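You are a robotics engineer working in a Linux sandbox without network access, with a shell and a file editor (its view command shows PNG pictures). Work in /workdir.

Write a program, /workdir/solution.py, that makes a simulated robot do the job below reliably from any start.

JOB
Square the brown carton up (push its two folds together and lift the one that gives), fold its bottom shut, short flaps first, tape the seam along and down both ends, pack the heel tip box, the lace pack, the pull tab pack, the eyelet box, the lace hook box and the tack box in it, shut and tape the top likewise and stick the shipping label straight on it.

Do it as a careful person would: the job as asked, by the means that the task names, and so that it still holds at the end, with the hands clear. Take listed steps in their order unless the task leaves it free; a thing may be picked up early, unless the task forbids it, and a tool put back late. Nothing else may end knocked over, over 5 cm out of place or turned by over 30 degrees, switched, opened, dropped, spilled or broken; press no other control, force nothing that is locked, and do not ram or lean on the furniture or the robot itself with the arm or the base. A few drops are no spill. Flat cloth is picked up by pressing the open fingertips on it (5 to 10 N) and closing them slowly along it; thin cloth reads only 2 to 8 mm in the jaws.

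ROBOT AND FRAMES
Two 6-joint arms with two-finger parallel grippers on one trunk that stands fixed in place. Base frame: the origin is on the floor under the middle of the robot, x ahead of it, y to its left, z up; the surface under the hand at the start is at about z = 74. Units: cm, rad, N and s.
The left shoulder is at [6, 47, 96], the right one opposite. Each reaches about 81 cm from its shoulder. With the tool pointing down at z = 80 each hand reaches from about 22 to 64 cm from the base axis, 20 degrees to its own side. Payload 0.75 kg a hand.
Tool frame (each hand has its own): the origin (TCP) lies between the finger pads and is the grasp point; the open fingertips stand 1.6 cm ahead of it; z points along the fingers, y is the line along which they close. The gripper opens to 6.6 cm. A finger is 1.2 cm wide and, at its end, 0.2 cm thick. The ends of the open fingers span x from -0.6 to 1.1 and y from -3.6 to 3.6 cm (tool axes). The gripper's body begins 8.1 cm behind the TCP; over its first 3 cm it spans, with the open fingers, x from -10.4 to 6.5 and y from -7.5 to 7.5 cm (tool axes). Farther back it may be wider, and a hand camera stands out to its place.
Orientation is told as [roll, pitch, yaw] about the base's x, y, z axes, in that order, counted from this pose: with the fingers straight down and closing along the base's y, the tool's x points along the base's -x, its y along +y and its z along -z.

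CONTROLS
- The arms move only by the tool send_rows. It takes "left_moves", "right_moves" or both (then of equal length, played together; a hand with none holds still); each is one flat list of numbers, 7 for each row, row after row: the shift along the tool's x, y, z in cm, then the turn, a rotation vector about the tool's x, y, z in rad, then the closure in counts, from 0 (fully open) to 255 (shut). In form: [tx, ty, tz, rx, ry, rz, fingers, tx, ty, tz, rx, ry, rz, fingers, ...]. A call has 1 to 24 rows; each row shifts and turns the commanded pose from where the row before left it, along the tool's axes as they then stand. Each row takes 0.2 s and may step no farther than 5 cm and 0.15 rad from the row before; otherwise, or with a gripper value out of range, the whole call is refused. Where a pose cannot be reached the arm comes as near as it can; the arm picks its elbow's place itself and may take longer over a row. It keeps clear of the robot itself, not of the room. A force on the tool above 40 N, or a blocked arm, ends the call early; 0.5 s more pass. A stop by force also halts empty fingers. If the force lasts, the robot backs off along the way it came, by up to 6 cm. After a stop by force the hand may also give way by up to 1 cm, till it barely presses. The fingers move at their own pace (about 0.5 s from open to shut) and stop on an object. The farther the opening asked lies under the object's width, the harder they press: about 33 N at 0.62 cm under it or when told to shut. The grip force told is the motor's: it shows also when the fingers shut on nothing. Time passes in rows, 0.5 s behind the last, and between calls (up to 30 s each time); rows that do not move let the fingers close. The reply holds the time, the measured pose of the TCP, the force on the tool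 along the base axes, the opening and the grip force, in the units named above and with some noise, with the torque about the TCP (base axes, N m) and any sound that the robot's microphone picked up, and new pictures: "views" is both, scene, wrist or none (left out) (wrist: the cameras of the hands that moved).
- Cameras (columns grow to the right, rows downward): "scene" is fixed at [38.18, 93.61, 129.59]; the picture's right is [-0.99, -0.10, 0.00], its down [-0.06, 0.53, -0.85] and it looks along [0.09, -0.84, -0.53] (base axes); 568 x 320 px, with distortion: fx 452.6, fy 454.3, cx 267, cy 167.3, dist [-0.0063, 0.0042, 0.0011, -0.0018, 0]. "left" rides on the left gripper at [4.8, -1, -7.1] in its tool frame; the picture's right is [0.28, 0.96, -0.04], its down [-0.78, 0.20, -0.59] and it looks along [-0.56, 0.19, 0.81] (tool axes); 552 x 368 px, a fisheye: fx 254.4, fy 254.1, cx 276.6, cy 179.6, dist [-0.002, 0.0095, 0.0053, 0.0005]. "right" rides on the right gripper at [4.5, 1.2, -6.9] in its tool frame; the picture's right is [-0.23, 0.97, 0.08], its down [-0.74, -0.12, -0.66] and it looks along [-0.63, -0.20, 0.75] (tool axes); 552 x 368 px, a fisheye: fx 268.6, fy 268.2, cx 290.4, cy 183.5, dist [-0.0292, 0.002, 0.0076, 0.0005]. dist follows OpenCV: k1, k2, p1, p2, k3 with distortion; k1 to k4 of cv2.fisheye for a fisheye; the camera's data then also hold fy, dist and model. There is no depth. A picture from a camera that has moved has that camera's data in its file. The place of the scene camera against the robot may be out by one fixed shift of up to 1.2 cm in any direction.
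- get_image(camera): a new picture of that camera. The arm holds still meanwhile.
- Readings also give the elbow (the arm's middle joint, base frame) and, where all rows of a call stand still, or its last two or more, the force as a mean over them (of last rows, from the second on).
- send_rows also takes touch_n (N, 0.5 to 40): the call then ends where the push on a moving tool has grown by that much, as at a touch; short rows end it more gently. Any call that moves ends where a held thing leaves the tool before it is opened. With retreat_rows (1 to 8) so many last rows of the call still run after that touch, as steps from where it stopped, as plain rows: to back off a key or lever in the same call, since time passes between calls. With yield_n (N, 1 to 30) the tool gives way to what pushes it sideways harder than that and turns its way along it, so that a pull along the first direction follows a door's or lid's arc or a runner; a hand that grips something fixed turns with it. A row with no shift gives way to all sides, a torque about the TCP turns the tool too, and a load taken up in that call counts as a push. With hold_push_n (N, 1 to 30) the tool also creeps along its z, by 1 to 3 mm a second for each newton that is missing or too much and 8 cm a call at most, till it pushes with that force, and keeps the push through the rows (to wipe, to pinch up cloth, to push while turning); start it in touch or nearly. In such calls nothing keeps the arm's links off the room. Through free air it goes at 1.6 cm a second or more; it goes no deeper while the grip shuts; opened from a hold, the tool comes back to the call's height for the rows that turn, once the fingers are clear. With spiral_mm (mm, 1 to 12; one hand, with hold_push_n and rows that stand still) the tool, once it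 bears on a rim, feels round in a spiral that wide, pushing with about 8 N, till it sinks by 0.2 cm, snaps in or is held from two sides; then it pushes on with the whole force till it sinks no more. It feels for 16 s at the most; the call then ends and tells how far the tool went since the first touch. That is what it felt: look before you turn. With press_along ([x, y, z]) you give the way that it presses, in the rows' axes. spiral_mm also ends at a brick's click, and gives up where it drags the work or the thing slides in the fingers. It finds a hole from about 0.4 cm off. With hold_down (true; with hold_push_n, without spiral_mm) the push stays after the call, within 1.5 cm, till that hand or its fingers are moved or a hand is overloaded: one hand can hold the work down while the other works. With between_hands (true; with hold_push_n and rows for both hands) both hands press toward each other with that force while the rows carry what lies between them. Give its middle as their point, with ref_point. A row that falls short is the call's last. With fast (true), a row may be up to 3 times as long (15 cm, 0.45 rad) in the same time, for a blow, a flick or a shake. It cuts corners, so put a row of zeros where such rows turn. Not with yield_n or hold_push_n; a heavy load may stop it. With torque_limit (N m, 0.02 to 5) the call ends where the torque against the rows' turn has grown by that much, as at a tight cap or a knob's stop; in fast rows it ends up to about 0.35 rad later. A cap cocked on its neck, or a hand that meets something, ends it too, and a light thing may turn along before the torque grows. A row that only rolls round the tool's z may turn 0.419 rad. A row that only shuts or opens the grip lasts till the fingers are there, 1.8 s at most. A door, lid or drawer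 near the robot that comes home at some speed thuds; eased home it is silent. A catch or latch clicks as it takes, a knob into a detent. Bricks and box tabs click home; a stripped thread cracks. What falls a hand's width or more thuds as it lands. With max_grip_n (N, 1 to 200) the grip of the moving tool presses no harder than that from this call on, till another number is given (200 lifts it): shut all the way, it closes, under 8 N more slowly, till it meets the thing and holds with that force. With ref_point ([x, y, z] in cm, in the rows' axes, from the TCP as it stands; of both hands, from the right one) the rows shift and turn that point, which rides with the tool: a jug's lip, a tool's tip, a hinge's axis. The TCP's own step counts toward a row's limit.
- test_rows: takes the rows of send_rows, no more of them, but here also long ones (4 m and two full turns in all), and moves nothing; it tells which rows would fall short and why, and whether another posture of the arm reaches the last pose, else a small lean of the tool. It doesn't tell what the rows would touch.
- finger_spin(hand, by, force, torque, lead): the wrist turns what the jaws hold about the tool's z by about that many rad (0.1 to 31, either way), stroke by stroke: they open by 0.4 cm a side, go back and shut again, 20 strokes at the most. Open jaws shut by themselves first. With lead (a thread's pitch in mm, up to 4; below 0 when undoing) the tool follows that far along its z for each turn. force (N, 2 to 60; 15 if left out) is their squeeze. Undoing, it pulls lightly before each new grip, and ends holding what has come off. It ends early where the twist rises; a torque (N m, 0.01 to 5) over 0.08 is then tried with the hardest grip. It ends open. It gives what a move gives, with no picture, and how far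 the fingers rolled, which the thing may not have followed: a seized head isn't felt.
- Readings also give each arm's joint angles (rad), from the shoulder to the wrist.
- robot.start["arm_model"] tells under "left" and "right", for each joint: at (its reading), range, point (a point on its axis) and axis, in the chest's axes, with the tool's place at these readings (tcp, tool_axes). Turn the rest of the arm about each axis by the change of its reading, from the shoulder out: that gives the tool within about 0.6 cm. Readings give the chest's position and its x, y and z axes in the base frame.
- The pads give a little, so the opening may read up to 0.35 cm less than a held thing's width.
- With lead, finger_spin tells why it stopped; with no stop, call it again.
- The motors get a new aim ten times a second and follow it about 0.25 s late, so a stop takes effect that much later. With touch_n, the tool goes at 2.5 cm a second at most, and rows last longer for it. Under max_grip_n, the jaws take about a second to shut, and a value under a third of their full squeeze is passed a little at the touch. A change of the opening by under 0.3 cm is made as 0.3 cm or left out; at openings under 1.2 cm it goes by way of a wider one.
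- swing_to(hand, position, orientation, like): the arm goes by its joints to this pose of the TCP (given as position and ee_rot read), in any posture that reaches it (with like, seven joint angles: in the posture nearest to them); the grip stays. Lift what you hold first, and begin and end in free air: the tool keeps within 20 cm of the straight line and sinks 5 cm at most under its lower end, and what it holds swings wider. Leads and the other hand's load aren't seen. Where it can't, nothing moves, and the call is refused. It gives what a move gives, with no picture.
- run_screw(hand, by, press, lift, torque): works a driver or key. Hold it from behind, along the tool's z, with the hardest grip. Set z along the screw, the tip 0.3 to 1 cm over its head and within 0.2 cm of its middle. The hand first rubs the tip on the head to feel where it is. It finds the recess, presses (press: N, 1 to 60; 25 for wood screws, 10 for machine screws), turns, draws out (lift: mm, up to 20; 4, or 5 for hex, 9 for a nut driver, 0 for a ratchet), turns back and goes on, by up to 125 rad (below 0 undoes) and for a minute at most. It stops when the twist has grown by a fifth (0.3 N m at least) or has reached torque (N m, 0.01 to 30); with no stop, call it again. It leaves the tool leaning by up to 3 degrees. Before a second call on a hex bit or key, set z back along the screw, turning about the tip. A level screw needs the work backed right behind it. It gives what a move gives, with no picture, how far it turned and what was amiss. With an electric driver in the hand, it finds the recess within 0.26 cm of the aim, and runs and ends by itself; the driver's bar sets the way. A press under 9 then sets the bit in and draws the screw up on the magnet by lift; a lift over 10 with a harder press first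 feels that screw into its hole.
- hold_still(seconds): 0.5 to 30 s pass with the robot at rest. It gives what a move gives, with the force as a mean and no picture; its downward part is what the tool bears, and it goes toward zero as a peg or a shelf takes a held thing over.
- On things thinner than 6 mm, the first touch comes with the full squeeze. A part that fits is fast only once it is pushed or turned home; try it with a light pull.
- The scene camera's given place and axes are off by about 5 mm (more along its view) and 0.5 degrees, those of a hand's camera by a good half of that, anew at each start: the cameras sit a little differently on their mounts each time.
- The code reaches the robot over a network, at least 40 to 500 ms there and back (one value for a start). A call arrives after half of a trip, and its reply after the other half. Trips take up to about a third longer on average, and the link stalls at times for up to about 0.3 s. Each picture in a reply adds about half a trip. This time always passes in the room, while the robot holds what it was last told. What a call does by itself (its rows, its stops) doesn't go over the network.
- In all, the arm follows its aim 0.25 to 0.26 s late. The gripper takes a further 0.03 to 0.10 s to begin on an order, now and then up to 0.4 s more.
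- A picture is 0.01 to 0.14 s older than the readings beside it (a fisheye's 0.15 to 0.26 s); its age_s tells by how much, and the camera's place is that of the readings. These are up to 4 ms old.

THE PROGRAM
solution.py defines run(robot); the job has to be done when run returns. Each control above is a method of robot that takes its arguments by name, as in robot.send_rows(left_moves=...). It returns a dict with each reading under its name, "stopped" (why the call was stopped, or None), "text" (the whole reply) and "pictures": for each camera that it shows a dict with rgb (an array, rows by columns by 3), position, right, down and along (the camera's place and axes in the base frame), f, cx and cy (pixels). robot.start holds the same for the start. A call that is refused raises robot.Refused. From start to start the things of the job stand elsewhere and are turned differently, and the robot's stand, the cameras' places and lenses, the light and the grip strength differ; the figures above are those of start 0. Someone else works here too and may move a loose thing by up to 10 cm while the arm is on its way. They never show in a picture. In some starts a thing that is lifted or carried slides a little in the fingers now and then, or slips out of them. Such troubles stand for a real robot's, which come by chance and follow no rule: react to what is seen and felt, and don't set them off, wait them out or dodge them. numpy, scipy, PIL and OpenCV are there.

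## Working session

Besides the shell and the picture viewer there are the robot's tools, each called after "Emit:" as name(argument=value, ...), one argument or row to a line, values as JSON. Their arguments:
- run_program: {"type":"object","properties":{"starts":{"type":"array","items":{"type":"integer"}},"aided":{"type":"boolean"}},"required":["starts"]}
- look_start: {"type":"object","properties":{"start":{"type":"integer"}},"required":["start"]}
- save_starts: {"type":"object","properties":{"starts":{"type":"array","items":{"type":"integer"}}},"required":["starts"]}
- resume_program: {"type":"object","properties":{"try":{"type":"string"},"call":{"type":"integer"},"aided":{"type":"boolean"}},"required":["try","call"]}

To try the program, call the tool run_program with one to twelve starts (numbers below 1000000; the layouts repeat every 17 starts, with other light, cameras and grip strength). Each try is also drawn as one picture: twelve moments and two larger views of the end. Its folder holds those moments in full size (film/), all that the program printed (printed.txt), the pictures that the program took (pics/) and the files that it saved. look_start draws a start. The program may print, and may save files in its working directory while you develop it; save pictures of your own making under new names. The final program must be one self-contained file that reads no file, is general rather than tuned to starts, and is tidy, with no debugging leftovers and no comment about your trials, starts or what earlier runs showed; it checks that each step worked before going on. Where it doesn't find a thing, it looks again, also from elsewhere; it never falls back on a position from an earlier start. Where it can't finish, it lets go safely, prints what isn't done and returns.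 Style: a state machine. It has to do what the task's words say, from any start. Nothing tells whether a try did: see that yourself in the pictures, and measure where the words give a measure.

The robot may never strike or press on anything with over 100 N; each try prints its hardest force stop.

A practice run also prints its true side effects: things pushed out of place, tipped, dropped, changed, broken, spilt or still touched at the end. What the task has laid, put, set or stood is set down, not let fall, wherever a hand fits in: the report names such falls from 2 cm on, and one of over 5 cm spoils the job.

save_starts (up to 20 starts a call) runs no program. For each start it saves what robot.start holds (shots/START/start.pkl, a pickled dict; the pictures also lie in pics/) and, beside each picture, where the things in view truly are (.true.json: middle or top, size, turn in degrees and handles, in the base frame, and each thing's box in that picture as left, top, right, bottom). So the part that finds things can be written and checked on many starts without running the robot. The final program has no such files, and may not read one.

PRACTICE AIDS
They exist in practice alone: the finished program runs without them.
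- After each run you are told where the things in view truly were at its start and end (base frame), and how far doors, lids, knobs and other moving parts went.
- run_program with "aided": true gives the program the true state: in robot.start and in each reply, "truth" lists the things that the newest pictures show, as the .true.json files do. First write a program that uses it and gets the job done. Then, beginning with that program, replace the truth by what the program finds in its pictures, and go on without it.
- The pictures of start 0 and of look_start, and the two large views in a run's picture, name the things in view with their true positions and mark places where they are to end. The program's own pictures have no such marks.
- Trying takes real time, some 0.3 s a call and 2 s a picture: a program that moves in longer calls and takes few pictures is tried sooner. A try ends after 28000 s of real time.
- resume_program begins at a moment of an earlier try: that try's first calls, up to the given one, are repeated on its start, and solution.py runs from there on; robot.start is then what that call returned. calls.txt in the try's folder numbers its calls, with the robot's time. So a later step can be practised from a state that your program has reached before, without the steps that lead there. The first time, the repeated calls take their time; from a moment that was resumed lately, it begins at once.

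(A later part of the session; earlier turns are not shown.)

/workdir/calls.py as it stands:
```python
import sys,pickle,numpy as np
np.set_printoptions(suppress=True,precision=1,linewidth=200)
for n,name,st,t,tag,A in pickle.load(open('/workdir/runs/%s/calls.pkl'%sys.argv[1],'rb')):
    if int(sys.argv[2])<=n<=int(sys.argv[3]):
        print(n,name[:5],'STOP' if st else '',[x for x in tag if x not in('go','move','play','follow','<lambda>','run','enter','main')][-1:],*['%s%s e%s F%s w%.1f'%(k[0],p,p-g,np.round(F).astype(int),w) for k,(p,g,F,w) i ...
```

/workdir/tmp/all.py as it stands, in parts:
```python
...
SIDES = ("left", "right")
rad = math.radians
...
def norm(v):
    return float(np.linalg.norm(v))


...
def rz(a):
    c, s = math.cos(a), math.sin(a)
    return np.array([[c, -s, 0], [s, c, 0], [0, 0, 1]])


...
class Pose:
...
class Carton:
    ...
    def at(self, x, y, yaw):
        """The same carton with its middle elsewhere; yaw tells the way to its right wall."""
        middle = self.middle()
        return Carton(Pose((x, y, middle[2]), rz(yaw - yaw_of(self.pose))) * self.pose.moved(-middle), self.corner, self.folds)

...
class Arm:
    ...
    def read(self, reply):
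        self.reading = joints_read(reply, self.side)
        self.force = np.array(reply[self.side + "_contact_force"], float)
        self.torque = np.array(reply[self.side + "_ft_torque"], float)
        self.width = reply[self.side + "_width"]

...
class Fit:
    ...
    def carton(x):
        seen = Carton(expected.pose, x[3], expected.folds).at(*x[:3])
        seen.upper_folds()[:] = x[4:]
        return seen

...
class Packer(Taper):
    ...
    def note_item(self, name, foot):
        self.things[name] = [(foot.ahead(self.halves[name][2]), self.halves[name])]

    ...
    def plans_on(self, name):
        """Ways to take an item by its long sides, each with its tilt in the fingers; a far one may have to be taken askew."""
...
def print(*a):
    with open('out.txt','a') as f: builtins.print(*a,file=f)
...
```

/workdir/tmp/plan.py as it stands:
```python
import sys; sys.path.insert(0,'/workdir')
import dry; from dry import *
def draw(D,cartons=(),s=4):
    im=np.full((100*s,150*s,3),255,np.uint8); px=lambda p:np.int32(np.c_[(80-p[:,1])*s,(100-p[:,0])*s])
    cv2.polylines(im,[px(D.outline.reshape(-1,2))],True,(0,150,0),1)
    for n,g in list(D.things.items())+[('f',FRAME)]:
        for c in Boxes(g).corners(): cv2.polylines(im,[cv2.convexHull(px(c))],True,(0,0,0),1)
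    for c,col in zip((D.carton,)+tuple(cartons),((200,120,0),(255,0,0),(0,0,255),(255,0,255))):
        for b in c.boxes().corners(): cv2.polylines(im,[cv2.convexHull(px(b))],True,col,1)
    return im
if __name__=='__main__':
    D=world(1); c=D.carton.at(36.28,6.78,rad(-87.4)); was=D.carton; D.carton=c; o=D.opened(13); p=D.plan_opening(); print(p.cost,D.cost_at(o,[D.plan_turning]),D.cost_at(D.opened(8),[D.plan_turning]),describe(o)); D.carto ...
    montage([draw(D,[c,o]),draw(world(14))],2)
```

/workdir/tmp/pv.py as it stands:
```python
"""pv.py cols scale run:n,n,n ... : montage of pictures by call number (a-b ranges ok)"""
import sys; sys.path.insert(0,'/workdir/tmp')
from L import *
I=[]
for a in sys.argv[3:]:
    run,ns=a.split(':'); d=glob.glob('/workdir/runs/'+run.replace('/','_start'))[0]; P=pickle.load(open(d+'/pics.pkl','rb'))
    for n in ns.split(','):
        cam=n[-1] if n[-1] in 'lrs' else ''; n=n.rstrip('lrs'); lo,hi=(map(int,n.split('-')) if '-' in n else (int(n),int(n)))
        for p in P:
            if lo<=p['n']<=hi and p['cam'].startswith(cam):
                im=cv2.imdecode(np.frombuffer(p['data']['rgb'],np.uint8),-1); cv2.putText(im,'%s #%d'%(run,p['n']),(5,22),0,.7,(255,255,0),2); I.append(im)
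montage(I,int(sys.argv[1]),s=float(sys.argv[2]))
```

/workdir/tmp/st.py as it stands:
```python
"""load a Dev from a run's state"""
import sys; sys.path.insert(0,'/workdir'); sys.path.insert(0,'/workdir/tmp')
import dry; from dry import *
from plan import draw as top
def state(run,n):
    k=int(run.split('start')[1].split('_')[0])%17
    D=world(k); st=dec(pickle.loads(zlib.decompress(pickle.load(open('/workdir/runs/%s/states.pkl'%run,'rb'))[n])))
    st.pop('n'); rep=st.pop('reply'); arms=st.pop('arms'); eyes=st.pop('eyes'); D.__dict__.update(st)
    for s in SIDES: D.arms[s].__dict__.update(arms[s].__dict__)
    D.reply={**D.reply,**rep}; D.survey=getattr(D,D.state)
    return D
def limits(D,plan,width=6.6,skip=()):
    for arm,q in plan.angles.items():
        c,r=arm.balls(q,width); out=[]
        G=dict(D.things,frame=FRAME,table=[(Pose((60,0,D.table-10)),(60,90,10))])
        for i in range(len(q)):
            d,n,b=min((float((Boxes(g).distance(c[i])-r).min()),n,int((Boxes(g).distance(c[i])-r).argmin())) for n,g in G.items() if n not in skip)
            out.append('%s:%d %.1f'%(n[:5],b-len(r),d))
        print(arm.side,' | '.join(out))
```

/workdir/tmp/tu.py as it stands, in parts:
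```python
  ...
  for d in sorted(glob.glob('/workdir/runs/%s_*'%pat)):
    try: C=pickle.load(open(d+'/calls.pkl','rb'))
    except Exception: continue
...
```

View /workdir/tmp/m.png

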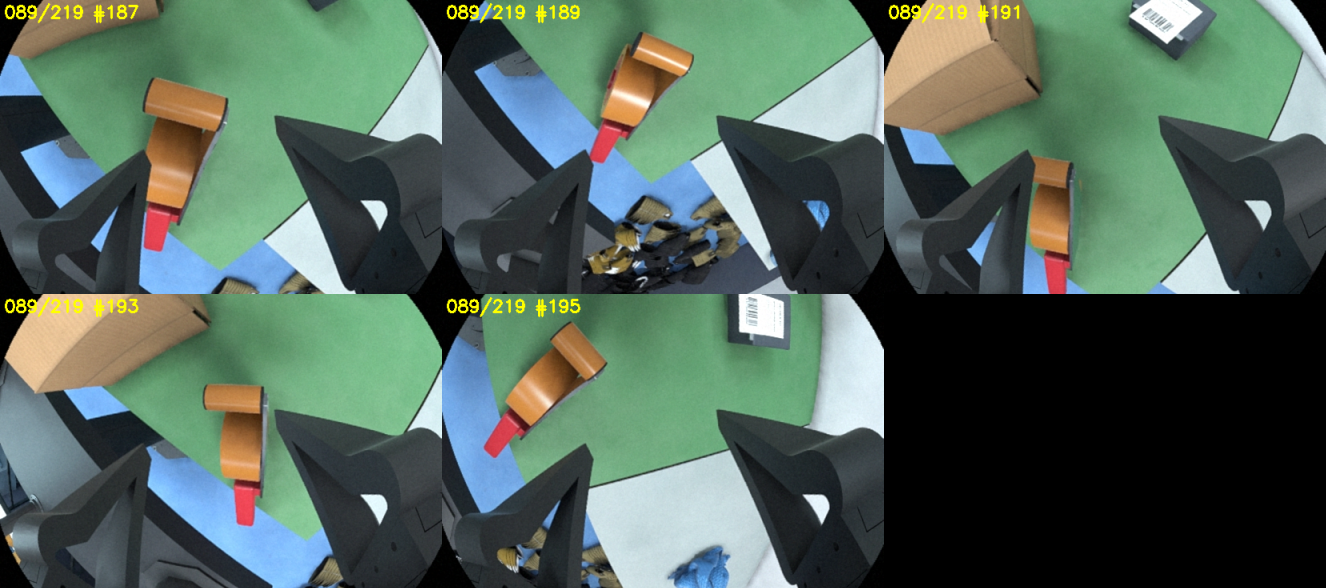

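```bash
cd /workdir && sed -n '/def turn_item/,/take, _), (put/p' src/h_job.py; f(){ awk "/== pack #$2/,/== .* #$3/" runs/089_start$1/out.txt | grep -vE "carton share|confirm carton| at r tip|seen  " | sed "s/\[('.*//; s/\(0\.[0-9][0-9]\)[0-9]*/\1/g" | cut -c1-150; }; grep "== pack" runs/089_start208/out.txt | cut -d' ' -f3 | tr '\n' ' '; f 208 25 29; f 208 34 38
```

```text
    def turn_item(self, name):
        """Push one end of an item round, so that it points more toward the shoulder."""
        (item, half), = self.things[name]
        x, y, _ = -np.sign(item.inv()(self.left.link.shoulder))
        pivot, spot = vec(-2 * x, 0, 0), (half + (-0.8, 0.3, -0.8)) * (x, -y, -1)
        arc = [item(pivot + rz(rad(angle) * x * y) @ (spot - pivot)) + UP * above for angle, above in ((-12, 6), (-12, 0), (15, 0), (45, 0), (35, 0), (35, 6))]
        heading = math.degrees(math.atan2(*(item.p - self.left.link.shoulder)[1::-1]))
        ways = [[tips(point, aim(heading + skew, dip, spin), 0.25) for point in arc] for skew in (0, -25, 25) for dip in (35, 45, 55, 70, 85) for spin in (0, 180)]
        plan = self.plan(self.left, ways, touch=["table", "board"], without=[name], width=0, margin=1.0)
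        self.begin(plan, SHUT)
        self.follow(plan, 1, pace=0.8)

    def see_item(self, name):
        (item, half), = self.things[name]
        near = item.ahead(-half[2]).p
        foot, self.halves[name] = self.search(name, self.left, near, 22, lambda views, span: find_tumbled(views, name, half, near, span))
        self.note_item(name, foot)
        return self.things[name][0]

    def pack_item(self, name):
        """Take an item and set it down in its slot."""
        arm, (item, half) = self.left, self.see_item(name)
        if self.plans_on(name)[0][0].cost > 7 - self.setbacks:
            self.turn_item(name)
            item, half = self.see_item(name)
        (take, _), (put, _) = min(itertools.product(self.plans_on(name), self.plans_in(name)),
#243 #262 #277 #287 #309 #326 #343 #359 #374 #384 #394 #404 == pack #343 t759 real941 cpu93
   site 1 -0.64
   search lace hook box 0.95 [72.12 40.7  75.92]
   pack lace hook box (36, 0, 0) 20 0.43 1.0458254841598236
   #345 begin pack_item cost 0.4 choice (36, 0, 0) ['l']
   confirm lace hook box 0.82 [ 0.   -0.03 -0.01] -0.02
   #350 begin pack_item cost 1.0 choice 32 ['l']
   inside lace hook box 1.007334892986927 [-0.13  3.73  0.  ] z[-0.  0.  1.] x[1.   0.04 0.  ] 0.19
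== pack #359 t794 real995 cpu99
   site 1 -0.80
   search tack box 0.86 [75.38 29.41 75.98]
   #361 begin turn_item cost 3.1 choice 10 ['l']
   search tack box 0.86 [77.48 29.29 75.99]
   pack tack box (-54, 0, -16) -44 inf inf
!! #366 pack the hand does not reach into the carton 
   #366 at l tip[69.9 32.2 86.9] e[-0.13  0.11 -0.08] F[19. -5. -6.] w6.58
== pack #374 t826 real1026 cpu102
   site 1 -0.55
   search tack box 0.86 [77.54 29.46 75.93]
   #376 begin turn_item cost inf choice 0 ['l']
!! #376 pack the hands have no room to work 
   #376 at l tip[71.2 34.4 85.6] e[-0.06  0.11 -0.12] F[-22.   3.   1.] w6.58
== pack #384 t841 real1045 cpu105
```

```bash
cd /workdir && cat > tmp/p1.py <<'E'
import glob,re,pickle,numpy as np,sys
for d in sorted(sum((glob.glob('runs/%s*'%a) for a in sys.argv[1:]),[])):
    t=open(d+'/out.txt').read(); P=None
    for m in re.finditer(r'search ([a-z ]+) \S+ \[.*\n +#(\d+) begin turn_item cost (\S+).*\n(.*)\n(.*)',t):
        P=P or pickle.load(open(d+'/pics.pkl','rb')); n=int(m[2]); o=[]
        for sel in ([p for p in P if p['n']<=n][-1],[p for p in P if p['n']>n][0]):
            for x in sel['truth'] or ():
                if x['name']==m[1]:
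                    v=np.subtract(x['centre'][:2],(6,47)); o.append('r%.1f a%.0f'%(np.hypot(*v),(x['yaw']-np.degrees(np.arctan2(v[1],v[0]))+90)%180-90))
        print(d[5:].replace('_start','/'),n,m[1],m[3],o,re.sub(r'(\.\d)\d+',r'\1',m[5][-60:]) if 'pack' in m[5] else '')
E
python3 tmp/p1.py 07[7-9] 08; f(){ awk "/== pack #$2/,/== .* #$3/" runs/089_start$1/out.txt | grep -vE "carton share|confirm carton| at r tip|seen  |site 1 " | sed "s/\[('.*//; s/\(\.[0-9][0-9]\)[0-9]*/\1/g" | cut -c1-150; }; f 208 262 309; f 205 249 27; grep "== pack" runs/089_start205/out.txt runs/089_start212/out.txt| cut -d' ' -f3 | tr '\n' ' '
```

```text
== pack #262 t602 real777 cpu79
   search lace pack 0.83 [65.49 40.38 75.81]
   pack lace pack (-18, 180, -16) -16 6.65 0.51
   #264 begin pack_item cost 6.7 choice (-18, 180, -16) ['l']
   confirm lace pack 0.60 [-0.11  0.06 -0.01] -0.00
!! #269 pack the hand has missed the lace pack 
   #269 at l tip[65.6 40.3 76.8] e[ 0.12  0.16 -0.01] F[-14.   3.   3.] w0.0
== pack #277 t632 real802 cpu82
   search lace pack 0.85 [64.6  34.   75.82]
   #279 begin turn_item cost 20.0 choice 6 ['l']
!! #279 pack the hands have no room to work 
   #279 at l tip[62.6 39.2 88. ] e[-0.04  0.    0.01] F[-21.   5.  -2.] w6.6
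== pack #287 t647 real818 cpu85
   search lace pack 0.86 [64.62 33.88 75.81]
   #289 begin turn_item cost 19.3 choice 6 ['l']
   search lace pack 0.73 [67.44 34.54 75.56]
   pack lace pack (-9, 0, 16) -16 4.23 0.20
   #295 begin pack_item cost 4.2 choice (-9, 0, 16) ['l']
   confirm lace pack 0.73 [ 0.09 -0.15  0.04] 0.00
   #300 begin pack_item cost 0.2 choice 31 ['l']
   inside lace pack 0.87 [ 7.01 -4.26  0.04] z[-0.  0.  1.] x[-0.99  0.1   0.  ] 7.26
== pack #309 t693 real865 cpu88
#250 #265 #279 #293 #319 #336 #352 #370 #387 #248 #278 #297 #314 #339 #356 #372 Traceback (most recent call last):
  File "/workdir/tmp/p1.py", line 3, in <module>
    t=open(d+'/out.txt').read(); P=None
      ~~~~^^^^^^^^^^^^^^
FileNotFoundError: [Errno 2] No such file or directory: 'runs/082_start1/out.txt'
```

```bash
cd /workdir && sed -i "s|glob.glob('runs/%s\*'%a)|[f[:-8] for f in glob.glob('runs/%s*/out.txt'%a)]|" tmp/p1.py && python3 tmp/p1.py 07[7-9] 08; cat > tmp/seg.sh <<'E'
#!/bin/bash
# seg.sh run first last : log between two state entries
awk -v a=$2 -v b=$3 '/^== /{n=substr($3,2)+0; on=(n>=a && n<b)} on' /workdir/runs/${1/\//_start}/out.txt | grep -vE "carton share|confirm carton| at r tip|site 1 |heard: rip" | sed "s/\[('.*//; s/\(\.[0-9][0-9]\)[0-9]*/\1/g; s/np.float64//g" | cut -c1-150
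E
chmod +x tmp/seg.sh; tmp/seg.sh 089/205 250 265;  tmp/seg.sh 089/205 293 319; tmp/seg.sh 089/212 314 356; python3 calls.py 089_start212 317 331 l; python3 calls.py 089_start208 265 269 l; python3 tmp/pv.py 3 0.8 089/208:264-266l,279l 089/212:316-320l,341l
```

```text
083/14 464 pull tab pack 30.9 ['r67.7 a-84', 'r67.7 a-84'] 
083/14 480 pull tab pack 28.3 ['r67.7 a-84', 'r67.7 a-84'] 
083/14 496 pull tab pack 26.0 ['r67.7 a-84', 'r67.7 a-84'] 
083/14 571 pull tab pack 0.4 ['r67.7 a-84', 'r69.8 a-61']  pack (-45, 24, 8) -24 6.9 0.2
089/205 295 lace pack 8.1 ['r18.3 a4', 'r18.9 a12'] ace pack (9, -24, 16) 32 8.5 1.0
089/208 279 lace pack 20.0 ['r60.2 a-77', 'r60.2 a-77'] 
089/208 289 lace pack 19.3 ['r60.2 a-77', 'r62.9 a-48'] ce pack (-9, 0, 16) -16 4.2 0.2
089/208 361 tack box 3.1 ['r71.7 a-88', 'r73.9 a-65']    pack tack box (-54, 0, -16) -44 inf inf
089/208 376 tack box inf ['r73.9 a-65', 'r73.9 a-65'] 
089/208 386 tack box inf ['r73.9 a-65', 'r73.9 a-65'] 
089/208 396 tack box inf ['r73.9 a-65', 'r73.9 a-65'] 
== pack #250 t573 real727 cpu74
   search heel tip box 0.59 [27.89 41.11 75.68]
   pack heel tip box (-9, 180, 8) -20 3.40 0.52
   #252 begin pack_item cost 3.4 choice (-9, 180, 8) ['l']
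   confirm heel tip box 0.83 [ 0.06 -0.04 -0.01] -0.00
   TXT 256 left hand out of reach, approached as far as the arm can: row 7 (row 7: the arm would meet the robot's body; short by 0.7 cm and 0.0 rad)
!! #257 pack a pose is out of reach 
   #257 at l tip[27.8 40.9 78.3] e[ 0.01 -0.02 -0.  ] F[ 2. -1.  0.] w6.6
       seen  (34.0 1.9 80.4) yaw -88.3 up 1.00 corner 89.4 [ 2  3 -1  0]
== pack #293 t637 real787 cpu83
   search lace pack 0.83 [24.44 47.11 75.71]
   #295 begin turn_item cost 8.1 choice 8 ['l']
   search lace pack 0.84 [24.65 42.88 75.71]
   pack lace pack (9, -24, 16) 32 8.54 1.01
   #300 begin pack_item cost 8.5 choice (9, -24, 16) ['l']
   confirm lace pack 0.84 [ 0.04  0.09 -0.01] -0.00
   TXT 304 stopped in row 1 (left hand): the force on the tool passed its limit at 40 N
   #309 begin pack_item cost 1.0 choice 38 ['l']
       seen  (34.2 0.8 80.4) yaw -87.5 up 1.00 corner 88.4 [ 0 -5  2  1]
   inside lace pack 0.82 [ 7.37 -3.17 -0.08] z[0. 0. 1.] x[-0.99 -0.12  0.  ] 7.41
== pack #314 t731 real879 cpu78
   search eyelet box 0.84 [53.27 19.5  75.55]
   pack eyelet box (-9, 0, 8) -20 1.18 0.27
   #316 begin pack_item cost 1.2 choice (-9, 0, 8) ['l']
   confirm eyelet box 0.83 [-0.2  -0.   -0.01] 0.00
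   TXT 322 stopped in row 1 (left hand): the force on the tool passed its limit at 40 N
   TXT 325 stopped in row 1 (left hand): the force on the tool passed its limit at 40 N
   TXT 327 stopped in row 2 (left hand): the force on the tool passed its limit at 42 N
   TXT 329 stopped in row 2 (left hand): the force on the tool passed its limit at 40 N
!! #331 pack the hand has missed the eyelet box 
   #331 at l tip[53.7 19.1 78. ] e[-0.04  0.01 -0.  ] F[ 0. -0. -1.] w0.0
       seen  (41.3 7.1 80.1) yaw -74.9 up 1.00 corner 89.6 [ 1  2 -1 -1]
== pack #339 t770 real917 cpu81
   search eyelet box 0.86 [55.71 23.63 75.55]
   pack eyelet box (0, 0, 0) -20 0.29 0.22
   #341 begin pack_item cost 0.3 choice (0, 0, 0) ['l']
   confirm eyelet box 0.86 [ 0.04  0.06 -0.01] -0.00
   #346 begin pack_item cost 0.2 choice 12 ['l']
       seen  (41.1 7.1 80.1) yaw -74.7 up 1.00 corner 89.0 [0 2 0 0]
   inside eyelet box 0.84 [-8.35 -3.54 -0.07] z[-0.  0.  1.] x[-1.    0.03  0.  ] -8.33
317 send_  ['arrives'] l[61.2 20.6 96.1] e[ 0.  -0.1  0.1] F[ 4 -2 -6] w6.2
318 send_  ['arrives'] l[53.8 19.8 82.8] e[ 0.1 -0.2  0.1] F[-20  10   0] w6.2
320 send_  ['pack_item'] l[53.5 19.2 78.1] e[ 0.2 -0.4  1.3] F[ 3 -1 15] w6.2
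321 send_  ['settle'] l[53.5 19.2 78. ] e[ 0.3 -0.4  1.2] F[-1  0 25] w6.2
322 send_ STOP ['settle'] l[53.6 19.1 78.1] e[ 0.3 -0.5  1.3] F[ 6 -3  4] w6.2
323 swing  ['settle'] l[53.6 19.1 78.1] e[-0.  0. -0.] F[1 0 0] w6.2
324 send_  ['settle'] l[53.6 19.2 78. ] e[ 0.3 -0.4  1.2] F[-14   6  32] w6.2
325 send_ STOP ['settle'] l[53.6 19.2 78. ] e[ 0.3 -0.4  1.3] F[ 6 -2  4] w6.2
326 swing  ['settle'] l[53.6 19.1 78.1] e[ 0.  -0.   0.1] F[ 3 -3  2] w6.2
327 send_ STOP ['settle'] l[53.7 19.2 78. ] e[ 0.4 -0.4  1.3] F[ 5 -2  3] w6.2
328 swing  ['settle'] l[53.7 19.2 78. ] e[-0.  0. -0.] F[ 4 -3  1] w6.2
329 send_ STOP ['settle'] l[53.7 19.1 78. ] e[ 0.4 -0.5  1.3] F[ 5 -3  5] w6.2
330 swing  ['settle'] l[53.7 19.1 78. ] e[-0.  0. -0.] F[3 0 1] w6.2
331 send_  ['pack_item'] l[53.7 19.1 78. ] e[-0.  0. -0.] F[ 0  0 -1] w0.0
265 send_  ['arrives'] l[64.4 40.4 84.8] e[ 0.   0.1 -0.1] F[-11   2   1] w5.5
266 send_  ['arrives'] l[64.9 39.6 82.6] e[-0.1  0.1 -0. ] F[-23   6   1] w5.5
268 send_  ['pack_item'] l[65.5 40.3 76.8] e[-0.   0.2  0. ] F[-20   5   4] w5.5
269 send_  ['pack_item'] l[65.6 40.3 76.8] e[ 0.1  0.2 -0. ] F[-14   3   3] w0.0Traceback (most recent call last):
  File "/workdir/tmp/p1.py", line 6, in <module>
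    for sel in ([p for p in P if p['n']<=n][-1],[p for p in P if p['n']>n][0]):
                                                ~~~~~~~~~~~~~~~~~~~~~~~~~~^^^
IndexError: list index out of range
```

View /workdir/tmp/m.png

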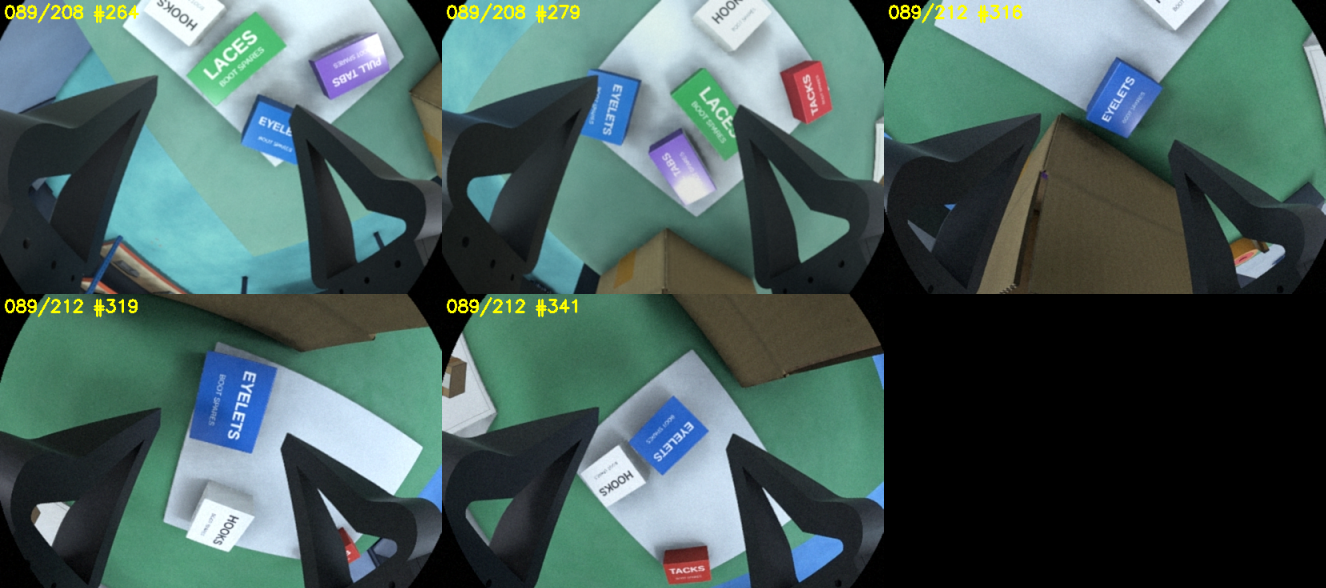

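```bash
cd /workdir && cat > tmp/p2.py <<'E'
from st import *
import builtins
D=state('089_start208',359); D.things={}; D.carton=D.carton.at(35,-20,0)
for name in ('tack box','lace pack','pull tab pack','heel tip box'):
    out=[]
    for r in (62,66,69,72,74,76):
        ok=[]
        for lim in (7,14):
            lo,hi=-1,91
            for _ in range(5):
                a=(lo+hi)/2
                D.things={}; D.note_item(name,Pose((6+r,47,D.table+.6),rz(rad(a))))
                if D.plans_on(name)[0][0].cost<lim: lo=a
                else: hi=a
            ok.append(round(lo))
        out.append('r%d %s'%(r,ok))
    builtins.print(name,*out)
import glob,collections
S=collections.defaultdict(list)
for d in glob.glob('/workdir/runs/08[49]_*'):
    C=pickle.load(open(d+'/calls.pkl','rb'))
    for a,b in zip(C,C[1:]):
        if 'settle' in b[4] and 'settle' not in a[4]:
            who=b[4][b[4].index('settle')-1]; k='left' if who=='pack_item' else 'right'
            S[who].append(max(norm(a[5][k][0]-a[5][k][1]) for k in ([k] if who!='tuck' else SIDES)))
for k,v in S.items(): builtins.print(k,len(v),np.median(v).round(2),np.sort(v)[-8:])
E
PYTHONPATH=tmp python3 tmp/p2.py
```

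```text
Traceback (most recent call last):
  File "/workdir/tmp/p2.py", line 1, in <module>
    from st import *
  File "/workdir/tmp/st.py", line 3, in <module>
    import dry; from dry import *
    ^^^^^^^^^^
  File "/workdir/dry.py", line 4, in <module>
    import L; from L import *
    ^^^^^^^^
  File "/workdir/tmp/L.py", line 4, in <module>
    exec(compile(_src,'/workdir/tmp/all.py','exec'))
    ~~~~^^^^^^^^^^^^^^^^^^^^^^^^^^^^^^^^^^^^^^^^^^^^
  File "/workdir/tmp/all.py", line 5, in <module>
    import cv2
ModuleNotFoundError: No module named 'cv2'
```

```bash
cd /workdir && echo $PYTHONPATH; python3 tmp/p2.py
```

```text
tack box r62 [88, 88] r66 [82, 88] r69 [71, 85] r72 [54, 71] r74 [34, 59] r76 [-1, -1]
lace pack r62 [88, 88] r66 [82, 88] r69 [68, 85] r72 [51, 71] r74 [34, 59] r76 [-1, -1]
pull tab pack r62 [88, 88] r66 [82, 88] r69 [68, 74] r72 [48, 59] r74 [22, 45] r76 [-1, -1]
heel tip box r62 [88, 88] r66 [88, 88] r69 [74, 88] r72 [59, 71] r74 [45, 59] r76 [-1, -1]
take_gun 40 0.31 [0.39 0.39 0.42 0.42 0.43 0.44 0.51 0.69]
pack_item 82 0.33 [0.5  0.51 0.52 0.52 0.59 0.6  0.7  1.43]
tuck 12 0.66 [0.61 0.64 0.67 0.78 0.95 0.95 0.98 1.07]
take_label 30 0.31 [0.41 0.41 0.43 0.44 0.62 0.67 0.68 0.88]
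lay_label 14 0.36 [0.33 0.4  0.4  0.41 0.48 0.5  0.66 0.74]
lift_fold 20 0.2 [0.21 0.22 0.27 0.29 0.3  0.33 0.41 0.44]
```

```bash
cd /workdir && grep -B4 -A2 "astray" runs/089_start212/out.txt runs/089_start213/out.txt | cut -c27-330; grep -h "TXT.*out of reach" runs/08[3-9]*/out.txt | sed 's/.*approached as far as the arm can: //; s/row[s]* [0-9, to-]*//g; s/short by.*//' | sort | uniq -c; grep -h "TXT" runs/089*/out.txt | sed 's/.*TXT [0-9]* //; s/[0-9]\+/N/g' | cut -c1-90 | sort | uniq -c | sort -rn | head -20
```

```text
   confirm shipping label 0.875 [0.2  0.02 0.07] 0.004961295105799748
   left behind 0.005050505050505051
   #624 begin lay_label cost 0.5 choice 0 ['l', 'r']
   TXT 627 right hand out of reach, approached as far as the arm can: row 14 (row 14: joint 6 at its end (1 is at the shoulder); short by 2.3 cm and 0.
   astray right [-0.77 -1.05 -0.1  -0.07 -1.58  3.98]
   confirm carton 0.8011695906432749 161
   pressed [(13, np.float64(1.4))]

   #242 begin pack_item cost 0.3 choice (-18, 180, 0) ['l']
   confirm heel tip box 0.8571428571428571 [0.2  0.01 0.01] 0.002719566218254199
   #249 begin pack_item cost 1.2 choice 33 ['l']
   TXT 251 left hand out of reach, approached as far as the arm can: row 1 (row 1: the arm can't take that pose from this posture; short by 2.7 cm and 
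   astray left [-0.24  0.1   0.08  1.18 -1.15 -0.21]
   confirm carton 0.703125 246
   carton share 0.76
      1 (: joint 6 at its end (1 is at the shoulder); 
      4 (: the arm can't take that pose from this posture; 
      3 (: the arm would meet the robot's body; 
    135 heard: rip
     39 heard: rip, rip, rip
     18 heard: snap
     16 heard: snap, rip
      8 stopped in row N (left hand): the force on the tool passed its limit at N N
      5 heard: rip, snap, rip
      5 heard: rip, rip
      4 heard: rip, snap
      3 left hand out of reach, approached as far as the arm can: row N (row N: the arm would meet
      1 stopped in row N (right hand): the held thing left the tool
      1 stopped in row N (left hand): the held thing left the tool
      1 right hand out of reach, approached as far as the arm can: row N (row N: joint N at its en
      1 left hand out of reach, approached as far as the arm can: row N (row N: the arm can't take
      1 heard: snap, rip, snap, rip
      1 heard: snap, rip, rip
```

```bash
cd /workdir && grep -E "^== (tape|shut_long)" runs/089_start21[237]/out.txt | cut -c15-60 | tr '\n' ' '; awk '/#468 begin run_tape/,/!! #525/' runs/089_start212/out.txt | grep -E "TXT|wall" | sed 's/heard: //; s/ *TXT//' | tr '\n' ';'; python3 calls.py 089_start212 497 510 r | cut -c1-110; tmp/seg.sh 089/213 370 420; python3 tmp/pv.py 3 0.8 089/212:521r,525r 089/213:385s,390-392
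```

```text
212/out.txt:== shut_long_flaps #132 t305 real3 212/out.txt:== tape #155 t375 real467 cpu54 212/out.txt:== shut_long_flaps #411 t965 real1 212/out.txt:== tape #449 t1070 real1397 cpu159 212/out.txt:== tape #533 t1249 real1720 cpu165 213/out.txt:== shut_long_flaps #125 t270 real3 213/out.txt:== tape #148 t342 real454 cpu56 213/out.txt:== shut_long_flaps #376 t857 real1 213/out.txt:== shut_long_flaps #400 t905 real1 213/out.txt:== tape #450 t1044 real1420 cpu163 217/out.txt:== shut_long_flaps #130 t297 real3 217/out.txt:== tape #153 t374 real454 cpu57 217/out.txt:== shut_long_flaps #389 t942 real1 217/out.txt:== shut_long_flaps #412 t992 real1 217/out.txt:== tape #462 t1148 real1514 cpu196  481 rip;   wall -20.0 press 4.2 given 1.9; 484 rip, snap, rip;   wall -17.5 press 4.2 given 1.9; 485 rip;   wall -15.0 press 4.2 given 1.9; 486 rip; 487 rip, rip; 488 rip; 497 rip, rip, rip; 498 rip;   wall 15.2 press 3.6 given 1.5;   wall 17.3 press 3.6 given 1.5;   wall 19.5 press 4.2 given 1.8; 509 snap;497 send_  ['roll'] r[ 38.4   0.4 104.3] e[0.2 0.  1.5] F[ 1 -3  1] w2.2
498 send_  ['roll'] r[ 30.5   5.9 102.7] e[-0.1  0.4 -0.5] F[ -3 -19  -7] w2.2
499 send_  ['roll'] r[24.3  9.9 97.3] e[ 0.   0.2 -0.5] F[  1 -22  -4] w2.2
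500 send_  ['roll'] r[24.9  9.4 96.5] e[-0.7  0.5 -0.5] F[-3  3  1] w2.3
501 send_  ['roll'] r[25.1  9.1 96. ] e[-0.9  0.5 -0.7] F[-5  4  2] w2.4
502 send_  ['roll'] r[25.3  8.9 95.8] e[-0.9  0.4 -0.7] F[-4  7  2] w2.5
503 send_  ['roll'] r[25.4  8.7 95.3] e[-1.   0.4 -0.9] F[-4 -9  0] w2.5
504 send_  ['roll'] r[25.4  8.8 93.5] e[-1.   0.4 -0.7] F[-5  2  2] w2.5
505 send_  ['roll'] r[25.6  8.7 91.3] e[-0.9  0.4 -0.7] F[-6  6  1] w2.5
506 send_  ['roll'] r[25.6  8.7 91.2] e[-1.1  0.6 -0.5] F[-5  6  2] w2.5
507 send_  ['roll'] r[30.9  5.4 97.7] e[-1.3  0.9  0.9] F[-5 20  0] w2.5
508 send_  ['roll'] r[26.7  8.1 93.5] e[-1.4  0.9  0.3] F[-7 24 -7] w2.5
509 send_  ['roll'] r[32.2  4.6 98.3] e[-1.2  1.   1. ] F[-3 19  0] w2.6
510 send_  ['roll'] r[27.5  7.7 96.2] e[ 0.   0.1 -0.6] F[ -1 -19  -5] w2.3
== shut_long_flaps #376 t857 real1124 cpu122
   #376 begin tuck cost 1.6 choice 2 ['r', 'l']
       meant (36.1 -7.6 80.5) yaw -80.6 up 1.00 corner 89.2 [ 1 87 52 87]
       seen  (40.8 -6.4 80.5) yaw -92.8 up 1.00 corner 89.5 [ 0 70  1 72]
!! #392 shut_long_flaps the long flap has not gone over the short ones 
   #392 at l tip[20.5  4.5 97.7] e[ 0.04 -0.27 -0.2 ] F[  1. -15.  -2.] w6.57
       seen  (40.9 -6.4 80.5) yaw -92.8 up 1.00 corner 89.5 [ 1 70  2 72]
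== shut_long_flaps #400 t905 real1200 cpu127
   site 15 1.05
   shift to [ 39.29  12.12 -77.69]
   #401 begin shift cost 0.4 choice 135 ['l']
       seen  (39.1 11.6 80.5) yaw -79.8 up 1.00 corner 89.7 [ 1 70  0 72]
   #413 begin tuck cost 0.6 choice 2 ['l', 'r']
       seen  (39.2 11.8 80.5) yaw -77.3 up 1.00 corner 89.5 [ 2 86 49 88]
   site 35 2.15
   shift to [ 39.9   -8.49 -27.87]
   #427 begin shift cost 0.4 choice 4 ['l']
       seen  (40.3 -8.5 80.5) yaw -28.1 up 1.00 corner 89.8 [ 0 86 50 88]
   #439 begin fold_long cost 1.6 choice 33 ['l', 'r']
       seen  (40.4 -8.2 80.5) yaw -27.5 up 1.00 corner 89.6 [51 87 52 89]
```

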